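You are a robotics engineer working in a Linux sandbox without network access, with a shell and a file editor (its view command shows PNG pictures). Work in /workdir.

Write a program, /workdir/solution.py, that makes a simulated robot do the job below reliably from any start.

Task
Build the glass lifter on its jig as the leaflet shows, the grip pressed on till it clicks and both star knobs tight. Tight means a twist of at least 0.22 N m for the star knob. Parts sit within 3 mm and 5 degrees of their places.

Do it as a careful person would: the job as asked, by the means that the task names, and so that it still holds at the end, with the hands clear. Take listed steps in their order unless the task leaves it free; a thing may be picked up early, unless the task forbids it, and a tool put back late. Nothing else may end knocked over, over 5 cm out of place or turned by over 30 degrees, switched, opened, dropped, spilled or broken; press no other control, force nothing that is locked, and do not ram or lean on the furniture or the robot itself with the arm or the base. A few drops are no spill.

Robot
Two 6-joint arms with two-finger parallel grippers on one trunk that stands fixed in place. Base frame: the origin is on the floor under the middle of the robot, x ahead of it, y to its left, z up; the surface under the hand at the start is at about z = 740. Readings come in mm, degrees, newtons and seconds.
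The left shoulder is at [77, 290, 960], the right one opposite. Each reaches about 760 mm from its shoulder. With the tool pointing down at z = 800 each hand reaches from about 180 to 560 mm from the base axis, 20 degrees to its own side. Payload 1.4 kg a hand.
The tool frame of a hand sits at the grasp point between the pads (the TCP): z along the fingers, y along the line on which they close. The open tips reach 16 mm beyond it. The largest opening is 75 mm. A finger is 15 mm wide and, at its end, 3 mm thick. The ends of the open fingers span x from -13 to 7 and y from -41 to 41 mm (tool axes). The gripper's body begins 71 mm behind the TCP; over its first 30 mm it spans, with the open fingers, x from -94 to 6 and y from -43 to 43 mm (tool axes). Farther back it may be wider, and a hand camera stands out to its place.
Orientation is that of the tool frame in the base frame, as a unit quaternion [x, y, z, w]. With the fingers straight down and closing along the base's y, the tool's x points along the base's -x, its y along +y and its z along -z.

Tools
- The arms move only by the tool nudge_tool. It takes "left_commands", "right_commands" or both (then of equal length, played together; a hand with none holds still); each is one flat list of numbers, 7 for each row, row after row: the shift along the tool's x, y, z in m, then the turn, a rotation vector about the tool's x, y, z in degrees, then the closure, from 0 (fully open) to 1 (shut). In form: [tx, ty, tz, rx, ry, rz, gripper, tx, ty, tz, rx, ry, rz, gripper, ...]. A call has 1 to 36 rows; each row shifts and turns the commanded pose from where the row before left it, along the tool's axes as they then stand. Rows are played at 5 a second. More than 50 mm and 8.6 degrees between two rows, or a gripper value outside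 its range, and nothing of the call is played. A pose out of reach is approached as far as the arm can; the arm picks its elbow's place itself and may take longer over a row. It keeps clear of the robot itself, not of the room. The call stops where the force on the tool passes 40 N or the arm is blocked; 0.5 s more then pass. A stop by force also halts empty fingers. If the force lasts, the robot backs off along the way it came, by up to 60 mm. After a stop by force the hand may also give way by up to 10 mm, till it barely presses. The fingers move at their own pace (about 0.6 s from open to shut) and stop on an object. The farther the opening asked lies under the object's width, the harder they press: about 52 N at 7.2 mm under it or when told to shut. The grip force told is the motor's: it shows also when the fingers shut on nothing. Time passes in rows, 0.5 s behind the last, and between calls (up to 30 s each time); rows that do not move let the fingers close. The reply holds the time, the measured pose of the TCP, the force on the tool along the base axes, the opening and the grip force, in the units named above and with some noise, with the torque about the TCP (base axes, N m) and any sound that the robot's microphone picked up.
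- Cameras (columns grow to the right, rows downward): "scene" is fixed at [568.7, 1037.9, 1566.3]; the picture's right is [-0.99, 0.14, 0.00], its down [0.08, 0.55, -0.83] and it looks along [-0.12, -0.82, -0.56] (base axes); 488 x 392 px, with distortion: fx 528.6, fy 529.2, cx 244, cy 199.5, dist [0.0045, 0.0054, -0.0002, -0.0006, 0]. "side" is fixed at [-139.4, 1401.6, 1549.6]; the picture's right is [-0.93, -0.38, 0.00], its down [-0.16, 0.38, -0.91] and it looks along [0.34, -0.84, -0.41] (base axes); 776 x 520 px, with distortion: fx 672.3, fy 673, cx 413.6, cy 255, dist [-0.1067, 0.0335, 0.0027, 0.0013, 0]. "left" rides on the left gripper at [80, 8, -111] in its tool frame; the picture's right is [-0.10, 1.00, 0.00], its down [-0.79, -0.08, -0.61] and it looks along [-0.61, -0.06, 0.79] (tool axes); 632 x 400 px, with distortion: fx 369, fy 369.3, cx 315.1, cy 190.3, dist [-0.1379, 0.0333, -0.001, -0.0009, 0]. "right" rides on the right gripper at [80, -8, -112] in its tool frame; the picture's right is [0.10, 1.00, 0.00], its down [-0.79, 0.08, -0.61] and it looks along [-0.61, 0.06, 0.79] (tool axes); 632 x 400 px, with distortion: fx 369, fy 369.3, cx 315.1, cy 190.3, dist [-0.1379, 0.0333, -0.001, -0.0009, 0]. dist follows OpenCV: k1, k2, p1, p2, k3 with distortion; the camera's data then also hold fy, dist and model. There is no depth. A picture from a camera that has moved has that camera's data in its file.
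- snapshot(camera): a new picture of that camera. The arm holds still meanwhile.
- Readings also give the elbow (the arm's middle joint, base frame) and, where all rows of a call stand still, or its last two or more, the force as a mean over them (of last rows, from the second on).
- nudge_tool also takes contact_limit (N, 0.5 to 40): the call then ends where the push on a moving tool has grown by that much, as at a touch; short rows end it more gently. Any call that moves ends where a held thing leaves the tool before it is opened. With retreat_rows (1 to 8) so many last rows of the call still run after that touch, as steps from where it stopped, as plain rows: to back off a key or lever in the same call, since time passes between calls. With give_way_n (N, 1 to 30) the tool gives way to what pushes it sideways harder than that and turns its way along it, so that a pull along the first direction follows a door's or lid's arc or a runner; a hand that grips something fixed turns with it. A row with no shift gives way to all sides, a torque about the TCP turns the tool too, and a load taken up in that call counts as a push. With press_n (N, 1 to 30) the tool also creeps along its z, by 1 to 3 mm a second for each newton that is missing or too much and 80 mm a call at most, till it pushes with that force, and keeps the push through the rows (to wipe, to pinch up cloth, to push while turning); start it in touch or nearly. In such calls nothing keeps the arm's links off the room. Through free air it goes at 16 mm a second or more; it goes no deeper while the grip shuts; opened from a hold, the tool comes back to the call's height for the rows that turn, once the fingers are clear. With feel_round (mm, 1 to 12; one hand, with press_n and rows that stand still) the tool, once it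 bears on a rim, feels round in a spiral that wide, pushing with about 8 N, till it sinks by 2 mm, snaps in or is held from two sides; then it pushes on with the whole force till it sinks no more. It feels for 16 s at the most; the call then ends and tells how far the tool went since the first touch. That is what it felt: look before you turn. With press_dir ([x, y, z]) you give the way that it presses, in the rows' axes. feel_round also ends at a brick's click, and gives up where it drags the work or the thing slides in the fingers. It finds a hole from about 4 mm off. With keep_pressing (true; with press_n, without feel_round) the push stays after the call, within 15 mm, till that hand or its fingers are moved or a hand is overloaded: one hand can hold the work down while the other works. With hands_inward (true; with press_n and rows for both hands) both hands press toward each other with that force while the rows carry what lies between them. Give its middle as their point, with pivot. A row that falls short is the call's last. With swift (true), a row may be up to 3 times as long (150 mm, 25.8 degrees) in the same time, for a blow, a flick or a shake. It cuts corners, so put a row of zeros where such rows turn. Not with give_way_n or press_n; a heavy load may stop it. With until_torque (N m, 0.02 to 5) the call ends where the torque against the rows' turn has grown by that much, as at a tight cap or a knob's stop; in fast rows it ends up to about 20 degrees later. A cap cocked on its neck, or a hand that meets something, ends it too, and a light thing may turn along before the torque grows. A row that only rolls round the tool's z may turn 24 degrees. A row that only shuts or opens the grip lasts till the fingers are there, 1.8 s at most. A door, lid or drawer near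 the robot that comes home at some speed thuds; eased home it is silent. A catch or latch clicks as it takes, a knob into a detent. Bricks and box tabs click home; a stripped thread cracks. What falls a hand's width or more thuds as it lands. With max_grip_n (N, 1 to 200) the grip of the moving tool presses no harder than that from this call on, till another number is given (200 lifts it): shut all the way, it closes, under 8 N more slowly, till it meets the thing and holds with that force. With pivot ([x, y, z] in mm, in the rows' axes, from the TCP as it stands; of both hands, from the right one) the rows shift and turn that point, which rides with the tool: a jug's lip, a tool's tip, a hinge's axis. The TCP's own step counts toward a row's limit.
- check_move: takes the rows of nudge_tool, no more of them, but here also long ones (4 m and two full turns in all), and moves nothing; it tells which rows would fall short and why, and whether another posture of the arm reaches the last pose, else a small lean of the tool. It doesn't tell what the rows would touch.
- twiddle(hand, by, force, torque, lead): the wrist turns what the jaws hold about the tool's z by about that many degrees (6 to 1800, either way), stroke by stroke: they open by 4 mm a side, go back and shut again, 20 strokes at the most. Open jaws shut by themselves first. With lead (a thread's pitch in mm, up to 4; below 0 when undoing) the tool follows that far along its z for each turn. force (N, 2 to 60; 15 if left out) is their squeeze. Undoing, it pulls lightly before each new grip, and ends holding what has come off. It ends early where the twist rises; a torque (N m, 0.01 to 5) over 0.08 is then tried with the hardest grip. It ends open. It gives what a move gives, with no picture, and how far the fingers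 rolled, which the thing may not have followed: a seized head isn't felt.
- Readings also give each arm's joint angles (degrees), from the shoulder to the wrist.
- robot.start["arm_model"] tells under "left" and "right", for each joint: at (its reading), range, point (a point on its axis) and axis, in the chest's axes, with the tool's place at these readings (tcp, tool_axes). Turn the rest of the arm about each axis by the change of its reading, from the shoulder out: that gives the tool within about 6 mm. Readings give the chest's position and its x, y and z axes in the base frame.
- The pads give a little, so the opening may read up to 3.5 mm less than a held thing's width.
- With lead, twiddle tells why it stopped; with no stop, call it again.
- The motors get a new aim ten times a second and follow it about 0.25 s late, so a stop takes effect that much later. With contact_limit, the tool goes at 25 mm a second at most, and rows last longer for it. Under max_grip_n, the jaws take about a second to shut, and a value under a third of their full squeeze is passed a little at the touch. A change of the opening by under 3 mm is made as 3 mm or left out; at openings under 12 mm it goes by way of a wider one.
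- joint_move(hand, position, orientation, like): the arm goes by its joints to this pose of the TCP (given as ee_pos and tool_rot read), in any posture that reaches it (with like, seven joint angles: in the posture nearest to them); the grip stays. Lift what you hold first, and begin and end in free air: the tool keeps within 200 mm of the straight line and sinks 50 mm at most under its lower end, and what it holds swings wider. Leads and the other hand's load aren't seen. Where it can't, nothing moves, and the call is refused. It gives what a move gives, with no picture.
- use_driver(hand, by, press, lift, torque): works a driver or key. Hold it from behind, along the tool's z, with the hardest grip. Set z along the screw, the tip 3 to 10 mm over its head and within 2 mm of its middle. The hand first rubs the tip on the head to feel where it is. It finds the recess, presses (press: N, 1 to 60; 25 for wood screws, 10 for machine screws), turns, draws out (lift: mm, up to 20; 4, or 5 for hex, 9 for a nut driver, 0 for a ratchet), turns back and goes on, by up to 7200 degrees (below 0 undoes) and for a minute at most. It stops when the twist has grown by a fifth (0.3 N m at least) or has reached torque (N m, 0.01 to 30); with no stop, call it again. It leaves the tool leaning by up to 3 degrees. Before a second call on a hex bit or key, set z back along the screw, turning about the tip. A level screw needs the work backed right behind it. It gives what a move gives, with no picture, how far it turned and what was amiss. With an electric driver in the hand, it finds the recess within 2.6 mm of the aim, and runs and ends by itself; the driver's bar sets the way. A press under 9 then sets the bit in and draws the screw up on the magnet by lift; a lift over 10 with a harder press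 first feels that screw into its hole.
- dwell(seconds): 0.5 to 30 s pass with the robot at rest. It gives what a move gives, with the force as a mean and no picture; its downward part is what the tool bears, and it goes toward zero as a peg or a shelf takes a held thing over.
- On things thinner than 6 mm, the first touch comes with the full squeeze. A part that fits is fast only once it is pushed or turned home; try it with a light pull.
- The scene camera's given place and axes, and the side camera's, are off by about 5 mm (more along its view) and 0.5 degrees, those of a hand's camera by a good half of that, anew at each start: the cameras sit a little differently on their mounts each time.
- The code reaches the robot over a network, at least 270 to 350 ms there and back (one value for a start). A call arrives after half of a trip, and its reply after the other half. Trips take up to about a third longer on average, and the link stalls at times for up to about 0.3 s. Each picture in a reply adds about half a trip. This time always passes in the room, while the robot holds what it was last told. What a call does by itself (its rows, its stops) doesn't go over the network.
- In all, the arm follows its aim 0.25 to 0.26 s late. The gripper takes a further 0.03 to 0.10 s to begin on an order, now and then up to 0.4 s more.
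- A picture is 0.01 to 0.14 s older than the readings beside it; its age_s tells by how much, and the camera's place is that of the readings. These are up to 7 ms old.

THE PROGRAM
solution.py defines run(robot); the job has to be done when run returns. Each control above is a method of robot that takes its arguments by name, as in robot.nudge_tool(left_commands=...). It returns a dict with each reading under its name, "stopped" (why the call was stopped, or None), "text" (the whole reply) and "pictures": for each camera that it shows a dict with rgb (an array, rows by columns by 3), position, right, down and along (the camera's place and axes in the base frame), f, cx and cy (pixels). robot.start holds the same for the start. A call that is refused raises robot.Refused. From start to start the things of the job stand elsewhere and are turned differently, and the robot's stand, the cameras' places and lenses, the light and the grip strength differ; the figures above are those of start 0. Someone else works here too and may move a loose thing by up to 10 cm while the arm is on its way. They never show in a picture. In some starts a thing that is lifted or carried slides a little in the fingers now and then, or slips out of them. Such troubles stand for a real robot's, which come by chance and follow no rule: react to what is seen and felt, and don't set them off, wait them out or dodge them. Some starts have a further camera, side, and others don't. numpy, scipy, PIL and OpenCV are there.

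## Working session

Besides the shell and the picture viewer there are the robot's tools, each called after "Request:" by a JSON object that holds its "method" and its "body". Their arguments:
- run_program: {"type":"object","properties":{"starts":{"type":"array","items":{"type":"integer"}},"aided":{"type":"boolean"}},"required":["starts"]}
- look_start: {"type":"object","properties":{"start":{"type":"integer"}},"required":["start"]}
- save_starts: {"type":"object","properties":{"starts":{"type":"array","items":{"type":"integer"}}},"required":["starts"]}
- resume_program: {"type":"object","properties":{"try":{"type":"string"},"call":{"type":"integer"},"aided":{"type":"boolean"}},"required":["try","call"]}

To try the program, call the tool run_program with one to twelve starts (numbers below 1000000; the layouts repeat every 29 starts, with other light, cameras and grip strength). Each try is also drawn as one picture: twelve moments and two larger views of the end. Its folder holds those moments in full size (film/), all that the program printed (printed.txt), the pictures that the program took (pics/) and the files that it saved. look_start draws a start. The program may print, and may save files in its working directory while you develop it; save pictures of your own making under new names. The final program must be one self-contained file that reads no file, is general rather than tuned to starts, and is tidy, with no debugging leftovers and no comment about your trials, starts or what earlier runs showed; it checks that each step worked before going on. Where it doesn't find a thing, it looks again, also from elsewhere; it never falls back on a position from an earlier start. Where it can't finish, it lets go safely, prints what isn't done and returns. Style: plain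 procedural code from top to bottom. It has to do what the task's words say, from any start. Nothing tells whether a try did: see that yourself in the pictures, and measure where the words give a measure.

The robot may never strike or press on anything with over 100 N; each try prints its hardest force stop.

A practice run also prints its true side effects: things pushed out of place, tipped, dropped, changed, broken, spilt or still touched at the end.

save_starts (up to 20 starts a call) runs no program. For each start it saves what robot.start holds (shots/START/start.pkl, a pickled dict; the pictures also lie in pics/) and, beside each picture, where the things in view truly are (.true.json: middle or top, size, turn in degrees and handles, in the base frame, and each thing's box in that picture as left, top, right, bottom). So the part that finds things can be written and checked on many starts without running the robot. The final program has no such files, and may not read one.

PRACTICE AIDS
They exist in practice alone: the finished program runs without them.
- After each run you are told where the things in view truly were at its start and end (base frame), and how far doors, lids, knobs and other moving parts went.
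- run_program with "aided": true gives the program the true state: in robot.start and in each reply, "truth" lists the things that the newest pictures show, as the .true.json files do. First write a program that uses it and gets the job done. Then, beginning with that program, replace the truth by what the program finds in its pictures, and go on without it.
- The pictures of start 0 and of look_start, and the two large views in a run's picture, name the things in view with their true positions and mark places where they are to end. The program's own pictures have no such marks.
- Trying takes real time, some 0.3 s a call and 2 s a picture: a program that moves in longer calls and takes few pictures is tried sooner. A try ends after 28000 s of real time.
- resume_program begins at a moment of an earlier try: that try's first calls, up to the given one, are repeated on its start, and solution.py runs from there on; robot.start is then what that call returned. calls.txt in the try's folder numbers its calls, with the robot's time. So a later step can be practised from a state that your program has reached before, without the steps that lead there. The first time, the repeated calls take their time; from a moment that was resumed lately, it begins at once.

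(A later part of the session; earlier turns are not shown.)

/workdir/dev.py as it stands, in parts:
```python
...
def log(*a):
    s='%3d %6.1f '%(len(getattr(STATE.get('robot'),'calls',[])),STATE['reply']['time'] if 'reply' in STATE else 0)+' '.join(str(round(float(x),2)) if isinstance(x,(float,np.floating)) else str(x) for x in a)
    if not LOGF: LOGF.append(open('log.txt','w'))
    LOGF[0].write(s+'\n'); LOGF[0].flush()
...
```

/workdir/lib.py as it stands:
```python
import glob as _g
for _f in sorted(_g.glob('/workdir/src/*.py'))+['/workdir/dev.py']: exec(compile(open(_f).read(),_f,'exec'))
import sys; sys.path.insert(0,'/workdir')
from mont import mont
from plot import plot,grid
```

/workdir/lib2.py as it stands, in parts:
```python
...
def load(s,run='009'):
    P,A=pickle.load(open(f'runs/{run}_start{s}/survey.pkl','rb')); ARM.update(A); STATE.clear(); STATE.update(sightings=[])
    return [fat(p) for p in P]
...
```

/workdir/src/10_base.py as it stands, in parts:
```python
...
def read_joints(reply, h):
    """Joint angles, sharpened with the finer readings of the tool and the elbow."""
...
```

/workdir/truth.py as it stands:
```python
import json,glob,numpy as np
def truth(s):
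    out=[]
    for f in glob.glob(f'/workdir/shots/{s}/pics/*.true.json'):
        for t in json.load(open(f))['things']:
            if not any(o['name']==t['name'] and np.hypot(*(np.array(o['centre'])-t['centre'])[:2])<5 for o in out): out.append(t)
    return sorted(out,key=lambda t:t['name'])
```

```bash
cd /workdir && cat src/85_build.py src/90_run.py
```

```text
# ------------------------------------------------------------------ building

ENDS = dict(pad=(1, -1), spring=(1, -1), body=(0,), grip=(0,), knob=(1, -1))
# height: of the part's place above the jig; clear, entry: heights above that place, clear of what stands there and
# just before the close fit begins; press: the push that seats it, N; proud: how much higher a seated part may read
FITTING = dict(pad=dict(height=0.0, clear=30, entry=11, press=4.0, proud=3.0),
               spring=dict(height=8.5, clear=54, entry=25, press=0.0, proud=5.0),
               body=dict(height=8.0, clear=56, entry=24, press=8.0, proud=6.0),
               grip=dict(height=48.0, clear=26, entry=8, press=4.0, proud=4.0),
               knob=dict(height=41.0, clear=28, entry=8, press=3.0, proud=3.0))
GRIP_SEAT = 40.5
KNOB_SEAT = 33.0
LOBE = SYMMETRY['knob']


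def mounted(kind=None):
    """The parts on the jig, from left to right."""
    parts = [t for t in STATE['things'] if 'mounted' in t and kind in (None, t['kind'])]
    return sorted(parts, key=lambda t: -t['mounted'][0, 3])


def loose(kind):
    return [t for t in STATE['things'] if 'mounted' not in t and t['kind'] == kind]


def set_mounted(thing, place):
    thing.update(mounted=place, pose=STATE['jig'] @ place)


def drawn_place(kind, end):
    """A part's place in the jig's frame as the leaflet draws it: the pads' tabs point outward."""
    return frame(rz(180 * (end < 0)), [end * SEAT, 0, FITTING[kind]['height']])


def place_of(kind, end):
    """A part's place in the jig's frame, going by where the parts under it truly stand."""
    place = drawn_place(kind, end)
    if kind != 'pad':
        left, right = (t['mounted'][:2, 3] for t in mounted('pad'))
        place[:3, :3] = rz(np.degrees(np.arctan2(*(left - right)[::-1])))
        place[:2, 3] = (left + right + end * (left - right)) / 2
    if kind == 'grip':
        place[2, 3] = mounted('body')[0]['mounted'][2, 3] + GRIP_SEAT
    return place


def locate_work(h, p, hiding=()):
    """The jig's frame as this hand sees it from here; the parts on it count most, as they have some play."""
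    arm = ARM[h]
    camera = camera_pose(p)
    blockers = [(inv(camera) @ thing['pose'], SHAPE[thing['kind']]) for thing in hiding]
    if arm['held']:
        blockers.append((inv(arm['mount']) @ arm['in hand'], SHAPE[arm['held']['kind']]))
    parts = [moved(t['mounted'], SHAPE[t['kind']]) for t in mounted()]
    m = fit(p, inv(camera) @ STATE['jig'], join(SHAPE['jig'], *parts), [3, 3, 1.5, 0.5, 0.5, 0.7], None,
            (12, 6, 3, 2.5), None, blockers)
    log(h, 'jig', untwist(inv(STATE['jig']) @ camera @ m['T']), m['score'], m['count'])  #D
    if m['score'] < 0.5 or m['count'] < 40:
        show('nojig', p, m)  #D
        return STATE['jig']
    if len(parts) > 1:
        close = fit(p, m['T'], join(*parts), [1, 1, 0.1, 0.05, 0.05, 0.2], None, (4, 2.5), None, blockers)
        log(h, 'work', untwist(inv(m['T']) @ close['T']), close['score'], close['count'])  #D
        m = close if close['score'] > 0.5 else m
    show('jig', p, m, STATE.get('last held') if arm['held'] else None)  #D
    return camera @ m['T']


def way_in(h, place):
    """The poses through which the held part goes into its place.

    The grip has hardly any play between the shoulders: one end dips in first and slides up to its shoulder.
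    """
    if ARM[h]['held']['kind'] != 'grip':
        return [place]
    ways = [[place @ frame(ry(6 * s), [-4 * s, 0, 11]), place @ frame(ry(6 * s), [3 * s, 0, 11]),
             place @ shift([3 * s, 0, 4]), place @ shift([0.5 * s, 0, 0])] for s in (1, -1)]
    tools = [[STATE['jig'] @ way[0] @ frame(rz(a)) @ inv(ARM[h]['in hand']) for a in (0, 180)] for way in ways]
    return ways[int(np.argmin([min(strain(h, [T]) + (180 - lean_of(T)) / 40 for T in pair) for pair in tools]))]


def bring(h, place):
    """Brings the held part to just above a place on the jig. Gives the tool's pose for that place."""
    arm = ARM[h]
    clear, entry = (FITTING[arm['held']['kind']][key] for key in ('clear', 'entry'))
    place = place @ best_turn(h, STATE['jig'] @ place)
    goal = STATE['jig'] @ place @ inv(arm['in hand'])
    travel(h, raised(goal, clear))
    for look in range(5):
        p = snapshot(h)
        check_hold(h, p)
        goal = locate_work(h, p) @ place @ inv(arm['in hand'])
        point = arm['in hand'][:3, 3]
        error = error_of(h, raised(goal, entry), point)
        log(h, 'bring', look, error)  #D
        if look == 0:
            go_straight(h, raised(goal, clear), 4)
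            go_straight(h, raised(goal, entry + 2), 5)
        elif np.abs(error / [0.9, 0.9, 3.5, 2, 2, 2]).max() < 0.4 + 0.3 * look:
            break
        else:
            settle(h, raised(goal, entry), point, (0.5, 2.5, 1.2, 0.4 if arm['held']['kind'] == 'body' else 1.0), 6)
    return goal


def wiggle(h, goal, size):
    """Moves the held part round over its place, while the push stays on."""
    centre = apply(goal, ARM[h]['in hand'][:3, 3])
    level = raised(goal, -error_of(h, goal, ARM[h]['in hand'][:3, 3])[2])
    poses = [shift(centre + r * rz(a)[:, 0]) @ frame(rz(0.4 * r * np.sin(np.radians(1.5 * a)))) @ shift(-centre) @ level
             for a, r in zip(range(0, 721, 30), size * np.sin(np.linspace(0, np.pi, 25)) ** 0.5)]
    path = [joints_for(h, T, 4) for T in poses]
    follow(h, [q for q in path if q is not None] or [ARM[h]['q']], 2.5)


def insert(h, way, goal):
    """Lowers the held part into its place. Gives whether it went all the way down."""
    arm = ARM[h]
    fitting = FITTING[arm['held']['kind']]
    to_tool = inv(STATE['jig'] @ way[0]) @ goal
    arm['press'] = 0.5
    for place in way:
        goal = STATE['jig'] @ place @ to_tool
        go_straight(h, goal, 2.5)
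        log(h, 'insert', error_of(h, goal, arm['in hand'][:3, 3]), STATE['reply'][h + '_force'])  #D
    for size in (0, 1.5, 2.5, 3.5):
        if size:
            bear(h, max(3.0, fitting['press']))
            wiggle(h, goal, size)
        if fitting['press']:
            bear(h, fitting['press'])
        error = error_of(h, goal, arm['in hand'][:3, 3])
        log(h, 'pressed', size, error, STATE['reply'][h + '_force'])  #D
        if error[2] > -fitting['proud']:
            return True
    return False


def inspect(h, thing, place):
    """Looks whether a part that was let go sits in its place, and notes where it is."""
    kind, p = thing['kind'], snapshot(h)
    work = locate_work(h, p, [thing])
    if kind == 'spring':
        place = raised(place, PAD_THICK - place[2, 3])
    expected = work @ nearest_turn(kind, place, inv(work) @ thing['pose'])
    level = (0.5, 0.3) if kind == 'spring' else (3, 2)
    m = match_part(p, kind, expected, level, 5, TURNS['knob'] if kind == 'knob' else (), None, neighbours(p, thing))
    show('placed', p, m)  #D
    off = untwist(inv(nearest_turn(kind, work @ place, m['pose'])) @ m['pose'])
    log(kind, 'placed', off.round(1), m['score'], m['count'])  #D
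    if m['score'] < 0.55:
        return False
    thing['pose'] = m['pose']
    if np.hypot(*off[:2]) > 2.8 or off[2] > FITTING[kind]['proud'] or np.hypot(*off[3:5]) > 5 or (kind != 'knob' and abs(off[5]) > 3):
        return False
    seen = inv(work) @ m['pose']
    set_mounted(thing, frame(rz(yaw_of(seen)), [*seen[:2, 3], place[2, 3] if kind in ('pad', 'spring') else seen[2, 3]]))
    if kind == 'body':
        middle = nearest_turn(kind, thing['mounted'], np.eye(4)) @ shift([0, 0, -thing['mounted'][2, 3]])
        for pad, spring, end in zip(mounted('pad'), mounted('spring'), ENDS['pad']):
            set_mounted(pad, middle @ drawn_place('pad', end))
            set_mounted(spring, raised(pad['mounted'], PAD_THICK))
    return True


def put(h, place):
    """Fits the held part into its place and checks it. Gives whether it sits there."""
    arm = ARM[h]
    thing = arm['held']
    way = way_in(h, place)
    for _ in range(3):
        goal = bring(h, way[0])
        if insert(h, way, goal):
            release(h)
            return inspect(h, thing, place)
        arm['press'] = 0.0
        go_straight(h, raised(goal, FITTING[thing['kind']]['clear']), 5)
    lay_aside(h)
    return False


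def lay_aside(h):
    """Sets the held part down on a free place on the table."""
    arm = ARM[h]
    thing = arm['held']
    thing['pose'] = tool_pose(h) @ arm['in hand']
    places = [frame(rz(yaw_of(thing['pose']) + turn), [*spot, TABLE])
              for spot in free_spots(thing, thing['pose']) for turn in (0, 45, -45, 90, -90)]
    poses = [place @ inv(arm['in hand']) for place in places]
    costs = [pose_cost(h, raised(T, 3), raised(T, 55), arm['width'] + GAP, [thing]) for T in poses]
    if min(costs, default=np.inf) == np.inf:
        raise Failed('there is no room to set the %s down' % thing['kind'])
    set_down(h, places[int(np.argmin(costs))])


def recover(h):
    """Deals with a part that has slipped: sets it down if it still hangs in the fingers, and finds it again."""
    arm = ARM[h]
    thing = arm['held']
    likely = np.linspace(arm['trail'][-1], tool_pose(h)[:3, 3], 8)
    say('slipped', thing['kind'], arm['width'], likely[0], likely[-1])  #D
    checkpoint('slip%d' % len(STATE['robot'].calls))  #D
    show('slip', snapshot(h))  #D
    arm.update({'hold width': arm['width'], 'press': 0.0})
    try:
        if arm['width'] > 3:
            go_straight(h, raised(tool_pose(h), 25), 5)
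            arm.pop('hold score', None)
            p = snapshot(h)
            m = fit_held(h, p)
            show('awry', p, m)  #D
            say('awry', untwist(arm['mount'] @ m['T'] @ inv(arm['first in hand'])), m['score'])  #D
            arm['in hand'] = arm['first in hand'] = arm['mount'] @ m['T']
            lay_aside(h)
            return
    except Slipped:
        likely = np.vstack([likely, tool_pose(h)[:3, 3]])
    let_go(h, arm['width'], raised(tool_pose(h), 40))
    search(thing, likely)
    say('found', thing['pose'][:3, 3], lean_of(thing['pose']))  #D


def distance_out(thing):
    return min(np.linalg.norm(thing['pose'][:2, 3] - shoulder(h)[:2]) for h in HANDS)


def carry(h, thing, grasp, stop, place=None):
    """Takes a part to a stop on the table, or else to its place on the jig. Gives whether it is mounted."""
    try:
        if take(h, thing, grasp):
            if stop is None:
                return put(h, place)
            set_down(h, stop)
    except Slipped:
        recover(h)
    return False


def gather():
    """Brings those parts nearer that could hardly be taken once the first ones stand on the jig."""
    for thing in sorted(STATE['things'], key=distance_out):
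        kind = thing['kind']
        goal = STATE['jig'] @ drawn_place(kind, ENDS[kind][0] * np.sign(thing['pose'][1, 3] - STATE['jig'][1, 3]))
        earlier = [dict(kind=other, pose=STATE['jig'] @ drawn_place(other, end))
                   for other in list(ENDS)[:list(ENDS).index(kind)] for end in ENDS[other]]
        for _ in range(4):
            STATE['things'] += earlier
            later = min(hold_costs(h, thing, thing['pose'], True).min() for h in HANDS)
            del STATE['things'][len(STATE['things']) - len(earlier):]
            if later < 3.5 or distance_out(thing) < 480 or not earlier:
                break
            stops = [frame(goal[:3, :3] if kind == 'body' else rz(yaw_of(thing['pose']) + turn), [*spot, TABLE])
                     for spot in free_spots(thing, goal) for turn in ((0, 45, -45) if kind == 'grip' else (0,))]
            cost, h, grasp, stop = min([(*best_move(thing, stop, False), stop) for stop in stops]
                                       + [(np.inf, None, None, None)], key=lambda plan: plan[0])
            log('gather', kind, distance_out(thing), later, cost, h)  #D
            if cost > 5.5 and plan_rake(thing)[0] < 2:
                rake(thing)
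            elif cost == np.inf:
                break
            else:
                carry(h, thing, grasp, stop)


def mount(kind):
    """Puts one more part of a kind in its place, regripping or drawing it nearer as needed. Gives the part."""
    for _ in range(12):
        taken = [np.sign(round(t['mounted'][0, 3] / SEAT)) for t in mounted(kind)]
        pairs = zip(sorted(loose(kind), key=lambda t: -t['pose'][1, 3]), [e for e in ENDS[kind] if e not in taken])
        thing, end = min(pairs, key=lambda pair: distance_out(pair[0]))
        place = place_of(kind, end)
        cost, h, grasp, stop = plan_move(thing, STATE['jig'] @ place)
        log('plan', kind, end, cost, h, h and 180 - lean_of(grasp), stop is not None)  #D
        if h is None:
            rake(thing)
        elif carry(h, thing, grasp, stop, place):
            return thing
    raise Failed('a %s does not go into its place' % kind)


def press_home(grip):
    """Presses on the grip with shut fingers until it clicks."""
    for along in (0, 22, -22):
        poses = [grip['mounted'] @ pointing([along, 0, GRIP_TOP + 7 * abs(np.sin(np.radians(pitch)))], turn, pitch)
                 @ shift([1, 0, -16]) for pitch in PITCHES for turn in range(0, 360, 45)]
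        options = [(h, T, STATE['jig'] @ T) for h in HANDS for T in poses]
        h, place, goal = min(options, key=lambda o: pose_cost(o[0], raised(o[2], 3), raised(o[2], 30), 6, [grip])
                             + ((172 - lean_of(o[1])) / 15) ** 2)
        travel(h, raised(goal, 25), 6.0)
        goal = locate_work(h, snapshot(h)) @ place
        go_straight(h, raised(goal, 6), 4)
        settle(h, raised(goal, 6), [0, 0, 16], (1.5, 3, 4, 4), 4)
        STATE['heard'], ARM[h]['press'] = '', 0.5
        go_straight(h, goal, 2.5)
        for force in (6, 14, 22, 28, 33, 38, 42):
            stopped = bear(h, force, 2)['stopped']
            log(h, 'press', force, error_of(h, goal, [0, 0, 16]), STATE['reply'][h + '_force'], STATE['heard'])  #D
            clicked = 'snap' in STATE['heard'] or 'click' in STATE['heard']
            if clicked or stopped or np.hypot(*error_of(h, goal, [0, 0, 16])[:2]) > 8:
                break
        bear(h, 0.0, 4)
        go_straight(h, raised(goal, 40), 6)
        if clicked:
            return
    raise Failed('the grip does not click')


def plan_strokes(knob):
    """Plans how to turn a knob: hand, pitch, the hand's turn at the start of a stroke, and the stroke."""
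    best, turns = (-np.inf,), np.arange(540, -180, -6)
    for h, pitch in itertools.product(HANDS, PITCHES[:6]):
        poses = [shift(knob['pose'][:3, 3] - 3 * UP) @ grasp_pose('knob', turn, pitch, 0) for turn in turns[:60]]
        easy = [pose_cost(h, T, backed_off(T, 15), 54, [knob]) < 3.6 for T in poses] * 2
        for first in range(60):
            room = 6 * (np.argmin(easy[first:first + 40] + [False]) - 1)
            stroke = LOBE * (np.floor((room - 12) / LOBE - 0.5) + 0.5)
            if stroke > 0:
                best = max(best, (stroke + 0.2 * room - 1.5 * pitch, h, pitch, turns[first] - (room - stroke) / 2, stroke))
    if len(best) == 1:
        raise Failed('a knob cannot be turned from any side')
    return best[1:]


def swing(h, centre, pitch, first, last, sink=0.0):
    """Turns the hand about a knob's axis, from one turn to another."""
    n = 2 + int(abs(last - first) / 5)
    path = [joints_for(h, shift(centre - s * UP) @ grasp_pose('knob', turn, pitch, 0), 8)
            for turn, s in zip(np.linspace(first, last, n), np.linspace(0, sink, n))]
    if any(q is None for q in path):
        raise Failed('a knob is out of reach')
    return follow(h, path[1:], 31)


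def tighten(h):
    """Twists the knob in the fingers with a set torque. Gives whether it stands against that."""
    arm = ARM[h]
    set_fingers(h, 0.0, 6, max_grip_n=200)
    start, torque = yaw_of(tool_pose(h)), 0.5
    for _ in range(14):
        before = yaw_of(tool_pose(h))
        reply = play(h, [neutral(h, arm['q']) + give(h, arm['q'], np.zeros(3), [0, 0, -torque])] * 4)
        step, felt = wrap(before - yaw_of(tool_pose(h))), reply[h + '_ft_torque'][2]
        log(h, 'tighten', torque, step, felt, arm['width'])  #D
        tight = felt > 0.6 and step < 2.5
        if tight or wrap(start - yaw_of(tool_pose(h))) > 35:
            break
        torque = min(torque + 0.15, 1.25)
    bear(h, 0.0, 2)
    return tight


def screw_down(knob):
    """Runs a knob down its stud with light strokes, in which the fingers slip at the seat, and then tightens it."""
    h, pitch, first, stroke = plan_strokes(knob)
    log('strokes', h, pitch, first, stroke)  #D
    arm, grasp, wide = ARM[h], grasp_pose('knob', first, pitch, 0), GRASP['knob']['width'] + 12
    travel(h, raised(shift(knob['pose'][:3, 3]) @ grasp, 30), wide)
    due, tight = None, False
    for count in range(int(10 * 360 / stroke)):
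        p = snapshot(h)
        work = locate_work(h, p)
        m = match_part(p, 'knob', work @ knob['mounted'], (1.5, 1), 4, TURNS['knob'], None, neighbours(p, knob))
        show('knob', p, m)  #D
        seen = inv(work) @ m['pose']
        if m['score'] > 0.55:
            set_mounted(knob, frame(rz(yaw_of(seen)), seen[:3, 3]))
        centre = apply(work, knob['mounted'][:3, 3])
        lag = 0.0 if due is None else wrap(yaw_of(knob['mounted']) - due, LOBE)
        log(h, 'knob', count, seen[:3, 3], lag, m['score'])  #D
        due = yaw_of(knob['mounted']) - stroke
        if count == 0:
            go_straight(h, shift(centre) @ grasp, 5)
        settle(h, shift(centre) @ grasp, [0, 0, 10], (1.5, 1.5, 3, 4), 4)
        if abs(lag) > 8 and knob['mounted'][2, 3] < KNOB_SEAT + 2.5:
            tight, due = tighten(h), None
        else:
            set_fingers(h, 0.0, 6, max_grip_n=12)
            arm['press'] = 1.5
            reply = swing(h, centre, pitch, first, first - stroke, 1.25 * stroke / 360)
            log(h, 'stroke', arm['width'], reply[h + '_ft_torque'][2], reply[h + '_force'], error_of(h, shift(centre) @ grasp_pose('knob', first - stroke, pitch, 0), [0, 0, 10]))  #D
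            arm['press'] = 0.0
        play(h, [neutral(h, arm['q'])] * 3, [wide] * 3)
        if tight:
            let_go(h, wide, raised(tool_pose(h), 58))
            return
        swing(h, centre, pitch, first - wrap(first - yaw_of(tool_pose(h)) - 180 - 90) - 90, first)
    let_go(h, wide, raised(tool_pose(h), 58))
    raise Failed('a knob does not come tight')


def begin(robot):
    """Sets up the state from the first readings."""
    STATE.clear()
    STATE.update(robot=robot, sightings=[], things=[], heard='')
    for h in HANDS:
        raw = robot.start['pictures'][h]
        tool = frame(Rotation.from_quat(robot.start[h + '_tool_rot']).as_matrix(), robot.start[h + '_ee_pos'])
        axes = Rotation.from_matrix(np.array([raw['right'], raw['down'], raw['along']]).T).as_matrix()
        mount = inv(tool) @ frame(axes, raw['position'])
        ARM[h] = {'errors': ARM_MEAN, 'mount': mount, 'stated mount': mount, 'asked': OPEN, 'weight': 0.0,
                  'drag': np.array([BIAS - FRICTION, BIAS + FRICTION]), 'breakaway': np.array([BREAKAWAY] * 2),
                  'press': 0.0, 'held': None, 'parked': False}
    note(robot.start)
    for h in HANDS:
        anchor(h)
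```

```bash
cd /workdir && cat dev.py m_c.py m_d.py build.py lib2.py lg.sh mv.py ed.py; ls runs
```

```text
import pickle,time,traceback,copy
np.set_printoptions(precision=2,suppress=True,linewidth=200)
LOGF=[]
def log(*a):
    s='%3d %6.1f '%(len(getattr(STATE.get('robot'),'calls',[])),STATE['reply']['time'] if 'reply' in STATE else 0)+' '.join(str(round(float(x),2)) if isinstance(x,(float,np.floating)) else str(x) for x in a)
    if not LOGF: LOGF.append(open('log.txt','w'))
    LOGF[0].write(s+'\n'); LOGF[0].flush()
def say(*a):
    log('##',*a); print(*[round(float(x),2) if isinstance(x,(float,np.floating)) else x for x in a])
class Logged:
    def __init__(s,robot): s._r=robot; s.start=robot.start; s.Refused=robot.Refused; s.calls=[]; s.t0=time.time()
    def __getattr__(s,n):
        f=getattr(s._r,n)
        def call(**k):
            r=f(**k); s.calls.append((n,k,{a:b for a,b in dict(r).items() if a!='pictures'},{h:ARM[h].get('aim') for h in ARM}))
            extra=[l for l in r['text'].split('\n') if not l.startswith(('left','right','time','chest','picture','taken'))]
            if extra and n!='snapshot': log('   reply',n,extra)
            return r
        return call
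    def save(s): pickle.dump(s.calls,open('calls.pkl','wb')); pickle.dump(KEPT,open('kept.pkl','wb'))
def draw(p,fits,scale=1.5):
    im=cv2.resize(np.clip(p['image'],0,255).astype(np.uint8)[...,::-1],None,fx=scale,fy=scale,interpolation=cv2.INTER_CUBIC)
    for m in fits:
        if m and m.get('count'):
            for a,g in zip(project(p,apply(m['T'],m['edges'][:,:3])),m['good']): cv2.circle(im,tuple(np.round(((a+.5)*scale-.5)*16).astype(int).tolist()),12,(0,255,0) if g else (255,0,255),-1,cv2.LINE_AA,4)
    return im
def show(name,p,*fits):
    cv2.imwrite('v%03d_%s.jpg'%(len(getattr(STATE.get('robot'),'calls',[])),name),cv2.rotate(draw(p,fits),cv2.ROTATE_180),[1,92])
def slim(p): return dict(p,image=np.clip(p['image']*.8,0,255).round().astype(np.uint8))
def fat(p): return dict(p,image=p['image'].astype(np.float32)/.8)
def checkpoint(name):
    S={k:v for k,v in STATE.items() if k not in('robot','reply')}
    A={h:dict(ARM[h],lens={k:(v if k!='image' else None) for k,v in ARM[h]['lens'].items() if k!='colours'}) for h in ARM}
    pickle.dump((S,A),open('cp_%s.pkl'%name,'wb')); log('checkpoint',name)
def restore(robot,path):
    S,A=pickle.load(open(path,'rb')); STATE.clear(); STATE.update(S,robot=robot); ARM.update(A); STATE['reply']=dict(time=0)
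def torques(h):
    r=STATE['reply']; P,A,T=chain(h,ARM[h]['q'])
    return np.cross(A,T[:3,3]-P)@np.array(r[h+'_force'])/1000+A@np.array(r[h+'_ft_torque'])
KEPT=[]
_show=show
def show(name,p,*fits):
    _show(name,p,*fits)
    KEPT.append(dict(name=name,call=len(getattr(STATE.get('robot'),'calls',[])),p=slim({k:v for k,v in p.items() if k!='colours'}),T=[m and m['T'] for m in fits],arm=copy.deepcopy({k:v for k,v in ARM[p['hand']].items() if k!='lens'}),things=copy.deepcopy(STATE.get('things')),jig=STATE.get('jig')))
def run(robot):
    robot=Logged(robot); begin(robot)
    try:
        survey(); checkpoint('survey'); robot.save()
        gather(); checkpoint('gather')
        for kind,count in COUNT.items():
            for k in range(count):
                thing=mount(kind); checkpoint('%s%d'%(kind,k))
                if kind=='grip': press_home(thing); checkpoint('clicked')
                if kind=='knob': screw_down(thing); checkpoint('tight%d'%k)
                robot.save()
        for h in HANDS: park(h)
        say('done',STATE['reply']['time'])
    except Exception: say(traceback.format_exc()[-700:])
    robot.save()
def run(robot):
    robot=Logged(robot); begin(robot)
    try:
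        survey(); checkpoint('survey'); robot.save()
        gather(); checkpoint('gather')
        for kind,count in COUNT.items():
            for k in range(count):
                thing=mount(kind); checkpoint('%s%d'%(kind,k))
                if kind=='grip': press_home(thing); checkpoint('clicked')
                robot.save()
        say('done',STATE['reply']['time'])
    except Exception: say(traceback.format_exc()[-400:])
    robot.save()
import sys,glob,re
main=sys.argv[1] if len(sys.argv)>1 else None
src=''.join(open(f).read() for f in sorted(glob.glob('/workdir/src/*.py')))
if main=='final':
    src=''.join(l for l in src.splitlines(True) if not l.rstrip().endswith('#D')).rstrip()+'\n'
else:
    src+='\n'+open('/workdir/dev.py').read()
    if main: src+='\n'+open(main).read()
open('/workdir/solution.py','w').write(src); compile(src,'solution.py','exec')
exec(open('lib.py').read())
from truth import truth
import os
LOGF.append(open('tmp/log.txt','w'))
def load(s,run='009'):
    P,A=pickle.load(open(f'runs/{run}_start{s}/survey.pkl','rb')); ARM.update(A); STATE.clear(); STATE.update(sightings=[])
    return [fat(p) for p in P]
NAME=dict(pad='suction pad',spring='coil spring',body='lifter body',grip='handle grip',knob='star knob')
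def tparts(s,kind):
    out=[]
    for t in truth(s%29):
        if t['name']==NAME[kind]:
            c=np.array(t['centre'][:2]); 
            if kind=='pad': c=c-6.5*rz(t['yaw'])[:2,0]
            out.append((c,t['yaw']))
    return out
def loadcal(s):
    P,A,S=pickle.load(open(f'tmp/cal{s}.pkl','rb')); ARM.update(A); STATE.clear(); STATE.update(S); return [fat(p) for p in P]
#!/bin/bash
# lg.sh run from to pattern
awk -v a=$2 -v b=$3 '$1>=a && $1<=b' runs/$1/log.txt | grep -E "${4:-.}" | grep -v "follow miss\|pulse\|checkpoint" | sed 's/np.float64//g; s/  */ /g; s/\[ /[/g' | cut -c1-${5:-130}
import sys,glob
from mont import mont
run=sys.argv[1]; fs=[f for n in sys.argv[4:] for f in sorted(glob.glob(f'runs/{run}/v{n}*.jpg'))]
mont(fs,int(sys.argv[2]),False,scale=float(sys.argv[3]),gain=1.25)
def sub(f,*pairs):
    p='/workdir/src/'+f if '/' not in f and f[0].isdigit() else '/workdir/'+f; s=open(p).read()
    for a,b in zip(pairs[::2],pairs[1::2]):
        assert s.count(a)==1,(s.count(a),a)
        s=s.replace(a,b)
    open(p,'w').write(s)
def cut(f,a,b,new):
    p='/workdir/src/'+f; s=open(p).read(); i=s.index(a); j=s.index(b,i) if b else len(s)
    open(p,'w').write(s[:i]+new+s[j:])
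002_start1
003_start1
004_start0
004_start3
004_start7
005_start0
005_start10
005_start3
005_start7
006_start0
006_start1
006_start10
006_start12
006_start15
006_start5
007_start16
008_start16
008_start18
008_start2
008_start9
009_start0
009_start1
009_start12
009_start14
009_start16
009_start17
009_start18
009_start2
009_start3
009_start6
009_start7
009_start9
010_start1
010_start9
011_start1
011_start9
012_start1
012_start9
013_start9
014_start9
015_start9
016_start9
017_start9
018_start9
019_start9
020_start0
020_start16
021_start1
021_start12
022_start29
022_start31
022_start32
022_start33
022_start34
022_start35
022_start36
022_start37
022_start39
022_start40
022_start42
022_start43
```

```bash
cd /workdir && for s in 29 31 32 33 34 35 37 39 40 42 43; do echo == $s; ./lg.sh 022_start$s 0 9999 "bring|insert|pressed|placed|plan|held pad" 120 | awk '/plan spring/{exit} {print}' | grep -v "plan" | head -24; done 2>&1 | head -150
```

```text
== 29
 56 177.1 right held pad 11.6 [-0.31 0.23 0.39 -0.04 0. -0.01] 0.98 127
 58 184.0 right held pad 11.6 [-0.09 -0.02 0.29 0.02 -0.05 -0.05] 0.87 115
 58 184.0 right bring 0 [1.44 1.83 -21.01 0.26 0.33 0.01]
 61 189.8 right held pad 11.6 [0.04 -0.01 -0.05 -0.03 0.03 0.05] 0.96 125
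 61 189.8 right bring 1 [0.19 0. -2.95 -0.09 0.21 0.05]
 62 189.8 right held pad 11.6 [-0. -0. 0.01 -0.01 0.06 0.03] 0.96 125
 62 189.8 right bring 2 [0.18 -0.02 -2.89 -0.05 0.15 0.09]
 63 194.1 right insert [2.35 0.72 -6.26 0.06 -0.19 0.04] [-1.6, 0.7, 1.8]
 64 196.1 right pressed 0 [2.73 0.61 -5.99 0.07 -0.24 0.02] [1.3, -0.4, 2.8]
 67 204.4 right pressed 1.5 [2.3 0.98 -5.29 0.35 -0.3 0. ] [0.8, 1.1, 3.8]
 70 214.8 right pressed 2.5 [3.16 1.74 -4.22 0.6 -0.37 -0.01] [0.6, 1.1, 2.9]
 73 226.8 right pressed 3.5 [3.04 1.05 -4.32 0.93 -0.2 -0.19] [1.2, 0.7, 2.7]
 76 231.9 right held pad 11.6 [-0.03 -0.04 -0.07 0.12 -0.01 -0.12] 0.96 125
 76 231.9 right bring 0 [4. 2.21 -13.69 0.79 -0.22 0.38]
 79 237.5 right held pad 11.6 [0.05 0.03 -0.07 0.06 0.03 -0.04] 0.94 123
 79 237.5 right bring 1 [1.91 -0.58 -0.49 0.31 -0.5 -0.05]
 81 239.5 right held pad 11.6 [0.03 -0. -0.07 0.04 0.13 -0.01] 0.95 124
 81 239.5 right bring 2 [-0.45 1.23 -0.45 0.89 -0.06 0.02]
 84 243.1 right held pad 11.6 [0. 0.01 -0.06 -0.02 0.07 -0.02] 0.97 125
 84 243.1 right bring 3 [0.24 -0.81 -0.45 0.34 -0.23 0.21]
 85 246.8 right insert [3.28 0.17 -6.2 0.44 -0.53 0.21] [-0.9, 0.1, 2.9]
 86 248.7 right pressed 0 [3.45 0.23 -5.94 0.45 -0.57 0.21] [0.9, -0.2, 2.5]
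 89 257.2 right pressed 1.5 [3.34 0.25 -5.18 0.53 -0.78 0.15] [-1.0, -0.6, 0.8]
 92 267.8 right pressed 2.5 [3.77 1.42 -4.17 0.82 -0.5 0.04] [-0.1, 0.3, 1.2]
== 31
 42 141.1 right held pad 11.3 [-0.96 0.24 0.22 -0.07 -0.31 0.2 ] 0.96 125
 44 146.3 right held pad 11.3 [-0. -0.03 0.06 -0.04 0.08 0.05] 0.92 119
 44 146.3 right bring 0 [1.91 -2.41 -19.94 -0.05 0.27 0.19]
 47 151.9 right held pad 11.3 [0.06 -0.04 -0.07 -0.05 -0.04 -0.02] 0.92 121
 47 151.9 right bring 1 [0.26 1.82 -2.59 0.02 0.35 0.14]
 49 154.0 right held pad 11.3 [0.04 -0.02 -0.1 0.04 -0.02 -0.02] 0.94 122
 49 154.0 right bring 2 [0.23 0.08 -2.76 -0.54 0.39 0.07]
 50 157.7 right insert [2.48 0.35 -5.92 0.34 0.02 0.14] [-2.0, 1.4, 1.7]
 51 159.6 right pressed 0 [2.48 0.46 -5.92 0.42 0.02 0.12] [-0.7, 0.1, 1.8]
 54 167.8 right pressed 1.5 [2.52 0.51 -5.36 0.42 -0.4 0.06] [0.2, 0.4, 3.3]
 57 177.7 right pressed 2.5 [2.76 0.81 -4.95 0.52 -0.39 0.1 ] [0.6, -0.3, 2.4]
 60 189.0 right pressed 3.5 [2.66 1.03 -4.94 0.59 -0.37 0.11] [-0.1, 0.5, 3.2]
 63 194.2 right held pad 11.3 [-0.03 -0.01 0.04 0.08 0.03 -0.05] 0.92 119
 63 194.2 right bring 0 [3.76 -1.2 -16.5 0.27 -0.18 -0.1 ]
 66 199.8 right held pad 11.3 [-0.01 0.04 0.02 0.09 0.04 -0.04] 0.95 122
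 66 199.8 right bring 1 [3.51 0. 0.59 -0.15 -0.61 0.01]
 70 204.9 right held pad 11.3 [-0. -0.02 0. 0.01 0.09 0.05] 0.93 120
 70 204.9 right bring 2 [-0.7 -0.07 -2.08 -0.04 0.6 0.16]
 71 208.6 right insert [3.04 0.19 -7.33 0.04 0.01 0.16] [-1.3, 0.7, 3.2]
 72 210.5 right pressed 0 [3.43 0.3 -7.14 0.08 -0.04 0.16] [-0.2, 0.7, 2.8]
 75 219.0 right pressed 1.5 [2.92 0.69 -7.04 0.22 -0.05 0.15] [-0.1, -0.1, 1.6]
 78 229.0 right pressed 2.5 [2.73 0.84 -6.82 0.43 -0.19 0.24] [0.0, 0.0, 1.9]
 81 240.4 right pressed 3.5 [2.39 0.94 -6.31 0.61 -0.4 0.18] [-1.3, 0.9, 3.0]
 84 245.8 right held pad 11.3 [-0.08 -0.01 0.09 0.04 -0.09 -0.08] 0.94 120
== 32
 48 169.3 right held pad 11.4 [-0.19 0.32 0.85 0.07 -0.1 0.15] 0.99 134
 50 176.9 right held pad 11.4 [-0.07 -0.03 0.1 -0. 0.06 -0.01] 0.91 124
 50 176.9 right bring 0 [1.62 2.17 -18.21 -0.25 0.08 0.15]
 53 182.7 right held pad 11.4 [0.02 0.01 0.02 -0.03 -0.03 0.01] 0.93 126
 53 182.7 right bring 1 [-0.34 0.17 -1.31 -0.06 -0.17 0.08]
 54 186.4 right insert [0.42 0.94 -0.95 0.06 0.01 0.08] [-2.9, -0.5, 0.2]
 55 188.4 right pressed 0 [0.72 1.1 -0.65 0.09 -0.04 0.08] [-1.5, -1.3, 1.9]
 58 194.0 pad placed [1. -1.1 1.4 -0.5 -0.1 0.6] 0.91 157
 70 224.3 left held pad 11.4 [-0.03 -0.22 -0.03 -0.05 0.06 -0.3 ] 0.97 111
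 73 238.7 left held pad 11.4 [-0.21 0.08 0.45 0.62 0.53 0.1 ] 0.85 98
 73 238.7 left bring 0 [0.76 1.05 -20.01 -0.4 -0.66 -0.08]
 76 244.5 left held pad 11.4 [0.07 0.05 -0.21 0. -0.11 0.02] 0.9 102
 76 244.5 left bring 1 [-1.02 -1.98 -3.75 0.09 0.12 -0.2 ]
 83 254.0 left held pad 11.4 [0.08 0.02 -0.19 -0.08 -0.19 -0.02] 0.84 97
 83 254.0 left bring 2 [0.87 -0.68 2.67 0.56 -0.48 -0.4 ]
 84 257.4 left insert [0.3 0.18 -1.33 -0.08 -0.08 0.25] [-1.3, 0.0, 0.8]
 85 259.3 left pressed 0 [0.3 0.5 -0.88 -0.08 -0.06 0.29] [2.1, -0.5, 1.7]
 88 264.8 pad placed [-0.6 0.6 1.1 0. -0.4 -1. ] 0.83 124
== 33
 41 136.9 left held pad 11.6 [-0.31 -0.11 -0.27 -0.1 -0.22 0.27] 0.96 117
 44 147.8 left held pad 11.6 [-0.18 0.05 0.22 0.56 0.95 0.07] 0.87 102
 44 147.8 left bring 0 [1.16 -1.03 -20.13 -0.97 -0.57 0.01]
 47 153.4 left held pad 11.6 [0.05 0.03 -0.19 -0.02 -0.19 -0.04] 0.82 97
 47 153.4 left bring 1 [1.48 -1.78 -0.19 0.03 -0.18 -0.41]
 52 159.8 left held pad 11.4 [0.07 -0.01 -0.14 0.05 -0.05 -0.14] 0.86 101
 52 159.8 left bring 2 [0.14 0. -0.05 0.62 -0.15 -0.01]
 53 163.3 left insert [0.66 -0.93 -1.42 0.01 -0.2 -0.05] [0.5, -0.3, 0.1]
 54 165.2 left pressed 0 [0.89 -0.96 -0.99 -0.03 -0.26 -0.04] [1.0, 0.7, 2.4]
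 57 170.7 pad placed [0.6 0.6 0.7 0.1 0.3 0.3] 0.85 135
 67 197.3 right held pad 11.6 [-0.55 0.2 0.9 -0.06 0.08 0.08] 0.97 126
 69 202.6 right held pad 11.6 [0.02 0.01 -0.04 -0.03 -0.07 -0.14] 0.88 113
 69 202.6 right bring 0 [2.03 0.79 -20.58 -0.25 0.66 0.13]
 72 208.3 right held pad 11.6 [0.12 -0.05 -0.06 -0.05 0.02 0.09] 0.79 102
 72 208.3 right bring 1 [1.54 0.7 1.87 -0.03 -0.24 0.28]
 75 211.7 right held pad 11.6 [-0.02 -0.03 -0.05 -0.02 -0.02 0.04] 0.88 116
 75 211.7 right bring 2 [0.61 0.46 0.03 -0.12 0.07 0.34]
 76 215.3 right insert [2.5 0.62 -7.55 0.1 0. -0.11] [-1.2, 0.5, 2.1]
 77 217.3 right pressed 0 [2.65 0.55 -7.31 0.21 0.01 -0.17] [-2.4, -0.3, 1.0]
 80 225.6 right pressed 1.5 [2.14 0.6 -7.02 0.44 -0.42 -0.17] [-1.1, -0.5, 3.4]
 83 235.6 right pressed 2.5 [1.74 0.76 -6.76 0.55 -0.38 -0. ] [-2.0, -0.8, 1.7]
 86 247.2 right pressed 3.5 [0.26 0.24 -2.31 0.41 -0.15 -0.28] [-1.6, -1.1, 1.7]
 89 252.7 pad placed [0.8 -1. 1.4 0.1 -0.2 -0.3] 0.89 160
== 34
 39 136.0 right held pad 11.5 [0.31 0.18 0.12 0.02 0.13 0.01] 0.99 128
 41 143.0 right held pad 11.5 [-0.02 -0.02 0.03 -0. 0.05 -0.01] 0.9 115
 41 143.0 right bring 0 [0.6 0.34 -20.26 -0.18 0.01 0.26]
 44 148.2 right held pad 11.5 [0.01 -0. 0.01 -0. -0.02 0.04] 0.95 120
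 44 148.2 right bring 1 [-2.61 1.16 -3.3 0.11 0.75 0.17]
 47 151.5 right held pad 11.5 [-0.01 0.03 -0.01 0.14 0.11 -0.14] 0.84 108
 47 151.5 right bring 2 [1.01 -0.01 3.27 -0.07 -0.33 0.14]
 54 160.5 right held pad 11.5 [-0.04 0.01 0.01 -0.05 0.06 -0. ] 0.93 119
 54 160.5 right bring 3 [-0.16 0.01 1.09 -0.15 -0.12 -0.08]
 55 163.8 right insert [-0.78 -0.04 -1.87 -0.08 0.04 0.31] [-0.3, 1.2, 1.6]
 56 165.7 right pressed 0 [-0.98 -0.05 -1.68 -0.08 0.1 0.31] [2.2, 0.7, 3.7]
 59 171.1 pad placed [0.3 -0.1 1.3 0. -0.1 -0.3] 0.89 162
 68 194.1 left held pad 11.5 [-1.04 -0.11 -0.1 0.21 -0.13 0.26] 0.95 122
 70 200.7 left held pad 11.5 [-0.1 -0.03 0.05 -0.05 0.89 0. ] 0.83 107
 70 200.7 left bring 0 [-0.78 -3.37 -20.97 -1.25 0.6 -0.08]
 73 206.1 left held pad 11.5 [0.01 0. 0.12 0. -0.07 -0.15] 0.86 112
 73 206.1 left bring 1 [-2.81 -0.76 -4.95 0.21 0.22 -0.38]
 78 212.4 left held pad 11.5 [-0.01 0.01 0.08 0.03 -0.08 -0.02] 0.85 111
 78 212.4 left bring 2 [-0.61 -0.56 -1.12 0.35 -0.43 -0.34]
 79 216.0 left insert [0.03 0.01 -0.86 -0.25 -0.03 0.03] [-1.6, 0.2, 1.2]
 80 217.8 left pressed 0 [0.4 -0.28 -0.3 -0.29 -0.08 0.03] [1.3, -0.5, 2.1]
 83 223.2 pad placed [1.1 0.2 1.3 0.1 -0.6 -0.7] 0.9 133
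== 35
 38 134.8 right held pad 11.4 [-1.84 0.43 0.12 0.05 -0.24 0.27] 0.97 111
 41 145.4 right held pad 11.4 [0.05 -0.01 -0.03 -0.04 -0.08 0.01] 0.94 107
 41 145.4 right bring 0 [4.12 0.92 -16.76 0.26 -0.06 -0. ]
 44 151.0 right held pad 11.4 [0.04 -0.06 -0.04 -0.06 0.07 0.08] 0.97 109
 44 151.0 right bring 1 [1.52 0.72 -0.17 0.15 -0.29 0.06]
 49 157.4 right held pad 11.4 [0.01 -0.01 -0.03 -0.03 0.02 0.05] 0.93 105
 49 157.4 right bring 2 [0.02 0.17 -0.42 -0.11 -0.13 0.89]
 50 160.8 right insert [2.95 0.53 -6.5 0.04 -0.55 0.11] [-1.3, 0.7, 4.3]
 51 162.7 right pressed 0 [3.04 0.81 -6.38 0.13 -0.56 0.11] [-1.0, -0.6, 3.1]
 54 171.2 right pressed 1.5 [3.03 1.19 -6.09 0.25 -0.71 0.02] [-1.1, 0.8, 2.0]
 57 181.3 right pressed 2.5 [3.48 1.46 -5.22 0.32 -0.7 0.01] [0.0, -0.2, 2.0]
 60 193.0 right pressed 3.5 [3.15 2.15 -4.94 0.53 -0.5 0. ] [0.0, -0.3, 2.2]
 63 198.2 right held pad 11.4 [0.02 -0.02 -0.01 -0. -0.19 -0.04] 0.93 102
 63 198.2 right bring 0 [4.96 1.13 -15.53 0.68 -0.49 -0.27]
 66 203.8 right held pad 11.4 [0.02 -0.02 -0.02 -0.03 0.06 0.08] 0.98 110
 66 203.8 right bring 1 [1.65 2.53 0.29 0.14 -0.23 0.42]
 70 208.9 right held pad 11.4 [0. 0. -0.03 -0.01 -0.03 0.04] 0.97 110
 70 208.9 right bring 2 [-0.94 -0.2 -1.95 -0.57 0.09 0.48]
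 73 212.4 right held pad 11.4 [0.02 -0. -0.01 -0.01 0.02 0.07] 0.91 104
 73 212.4 right bring 3 [0.36 -0.18 -0.2 -0.59 -0.04 -0.07]
 74 216.0 right insert [-0.44 0.27 -1.12 -0.3 -0.07 0.3 ] [-1.1, -0.4, 1.8]
 75 217.8 right pressed 0 [-0.37 0.46 -0.9 -0.25 -0.09 0.32] [-1.6, 0.5, 0.9]
 78 223.3 pad placed [-1. -0.4 1.2 -0.4 -0.1 0.1] 0.91 163
 96 276.7 left held pad 11.4 [1.23 -0.07 0.85 0.14 0.38 0.07] 0.97 115
== 37
 40 138.5 left held pad 11.2 [-1.13 -0.2 -0.18 0.06 -0.1 0.2 ] 0.97 125
 42 145.2 left held pad 11.2 [-0.03 0.08 0.08 -0.04 0.02 -0. ] 0.94 120
 42 145.2 left bring 0 [-0.4 -4.11 -21.29 0.37 0.74 0.09]
 45 151.0 left held pad 11.2 [0.04 -0.03 -0.09 -0.05 -0.05 -0. ] 0.9 115
 45 151.0 left bring 1 [-0.29 -1.4 -0.97 -0.07 0. -0.05]
 47 153.2 left held pad 11.2 [0.02 -0.02 -0.02 -0.04 0.09 -0.05] 0.92 116
 47 153.2 left bring 2 [0.56 0.34 -1.11 0.32 -0.3 -0.46]
 48 156.9 left insert [0.19 -0.6 -1.47 -0.13 -0.08 0.14] [-1.3, 0.9, 1.3]
```

```bash
cd /workdir && ls runs/022_start32 | head -80; cat mont.py
```

```text
calls.pkl
calls.txt
cp_body0.pkl
cp_clicked.pkl
cp_gather.pkl
cp_grip0.pkl
cp_knob0.pkl
cp_knob1.pkl
cp_pad0.pkl
cp_pad1.pkl
cp_spring0.pkl
cp_spring1.pkl
cp_survey.pkl
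film
film.png
kept.pkl
log.txt
pics
printed.txt
solution.py
v032_look_grip.jpg
v037_raked.jpg
v039_look_grip.jpg
v041_look_pad.jpg
v043_look_pad.jpg
v048_held.jpg
v050_held.jpg
v050_jig.jpg
v053_held.jpg
v053_jig.jpg
v058_jig.jpg
v058_placed.jpg
v061_look_pad.jpg
v063_look_pad.jpg
v070_held.jpg
v073_held.jpg
v073_jig.jpg
v076_held.jpg
v076_jig.jpg
v083_held.jpg
v083_jig.jpg
v088_jig.jpg
v088_placed.jpg
v091_look_spring.jpg
v093_look_spring.jpg
v099_held.jpg
v102_held.jpg
v102_jig.jpg
v105_held.jpg
v105_jig.jpg
v107_held.jpg
v107_jig.jpg
v111_jig.jpg
v111_placed.jpg
v114_look_spring.jpg
v116_look_spring.jpg
v125_held.jpg
v127_held.jpg
v127_jig.jpg
v130_held.jpg
v130_jig.jpg
v134_jig.jpg
v134_placed.jpg
v136_look_body.jpg
v138_look_body.jpg
v147_held.jpg
v149_held.jpg
v149_jig.jpg
v152_held.jpg
v152_jig.jpg
v154_held.jpg
v154_jig.jpg
v159_jig.jpg
v159_placed.jpg
v162_look_grip.jpg
v164_look_grip.jpg
v168_held.jpg
v170_held.jpg
v170_jig.jpg
v173_held.jpg
import cv2,glob,numpy as np,sys
def mont(fs,cols=3,rot=True,out='/workdir/tmp/m.png',scale=1,gain=1):
    ims=[]
    for f in fs:
        im=cv2.imread(f) if isinstance(f,str) else f
        if rot: im=cv2.rotate(im,cv2.ROTATE_180)
        im=cv2.resize(im,None,fx=scale,fy=scale,interpolation=cv2.INTER_CUBIC)
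        if gain!=1: im=(255*(im/255.)**(1/gain)).astype(np.uint8)
        im=im.copy()
        if isinstance(f,str): cv2.putText(im,f.split('/')[-1][:-4],(5,20),0,.6,(0,255,255),2)
        ims.append(im)
    H=max(i.shape[0] for i in ims);W=max(i.shape[1] for i in ims)
    ims=[cv2.copyMakeBorder(i,0,H-i.shape[0],0,W-i.shape[1],0) for i in ims]
    while len(ims)%cols: ims.append(np.zeros_like(ims[0]))
    cv2.imwrite(out,np.vstack([np.hstack(ims[i:i+cols]) for i in range(0,len(ims),cols)]))
```

```bash
cd /workdir && cat > t30.py <<'EOF'
exec(open('lib2.py').read())
import re,glob
for d in sorted(glob.glob('runs/022_start*')):
    calls=pickle.load(open(d+'/calls.pkl','rb'))
    L=open(d+'/log.txt').read().split('\n')
    kind=None
    for l in L:
        w=l.split()
        if len(w)>3 and w[2]=='plan': kind=w[3]
        if len(w)>3 and w[3]=='insert' and kind=='pad':
            i=int(w[0]); h=w[2]
            if i>len(calls): continue
            n,k,r,aims=calls[i-1]; r0=calls[i-2][2]
            q1=read_joints(r,h); q0=read_joints(r0,h)
            fm=[x for x in L if x.split()[:1]==[w[0]] and 'follow miss' in x]
            miss=np.array(re.findall(r'\[([^\]]*)\]',fm[0])[0].split(),float) if fm else 0
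            err=np.array(re.findall(r'\[([^\]]*)\]',l)[0].split(),float)
            print(d[-2:],h[0],'err',err[:3].round(1),'moved',(q1-q0).round(2),'miss',miss, 'q',q0[:4].round())
EOF
python t30.py | sed 's/  */ /g; s/\[ /[/g'
```

```text
Traceback (most recent call last):
  File "/workdir/t30.py", line 14, in <module>
    q1=read_joints(r,h); q0=read_joints(r0,h)
                            ~~~~~~~~~~~^^^^^^
  File "/workdir/src/10_base.py", line 186, in read_joints
    r = np.array(reply[h + '_joint angles'])[[0, 1, 3, 4, 5, 6]] - [0, 0, 90, 90, 90, 0]
                 ~~~~~^^^^^^^^^^^^^^^^^^^^^
KeyError: 'right_joint angles'
```

```bash
cd /workdir && python mv.py 022_start29 2 0.8 058_jig 061_jig 076_jig 084_jig; ls runs/022_start29 | sed -n 15,40p
```

```text
printed.txt
solution.py
v032_look_grip.jpg
v041_raked.jpg
v043_look_grip.jpg
v045_look_pad.jpg
v047_look_pad.jpg
v047_recheck.jpg
v049_look_pad.jpg
v051_look_pad.jpg
v056_held.jpg
v058_held.jpg
v058_jig.jpg
v061_held.jpg
v061_jig.jpg
v062_held.jpg
v062_jig.jpg
v076_held.jpg
v076_jig.jpg
v079_held.jpg
v079_jig.jpg
v081_held.jpg
v081_jig.jpg
v084_held.jpg
v084_jig.jpg
v098_held.jpg
```

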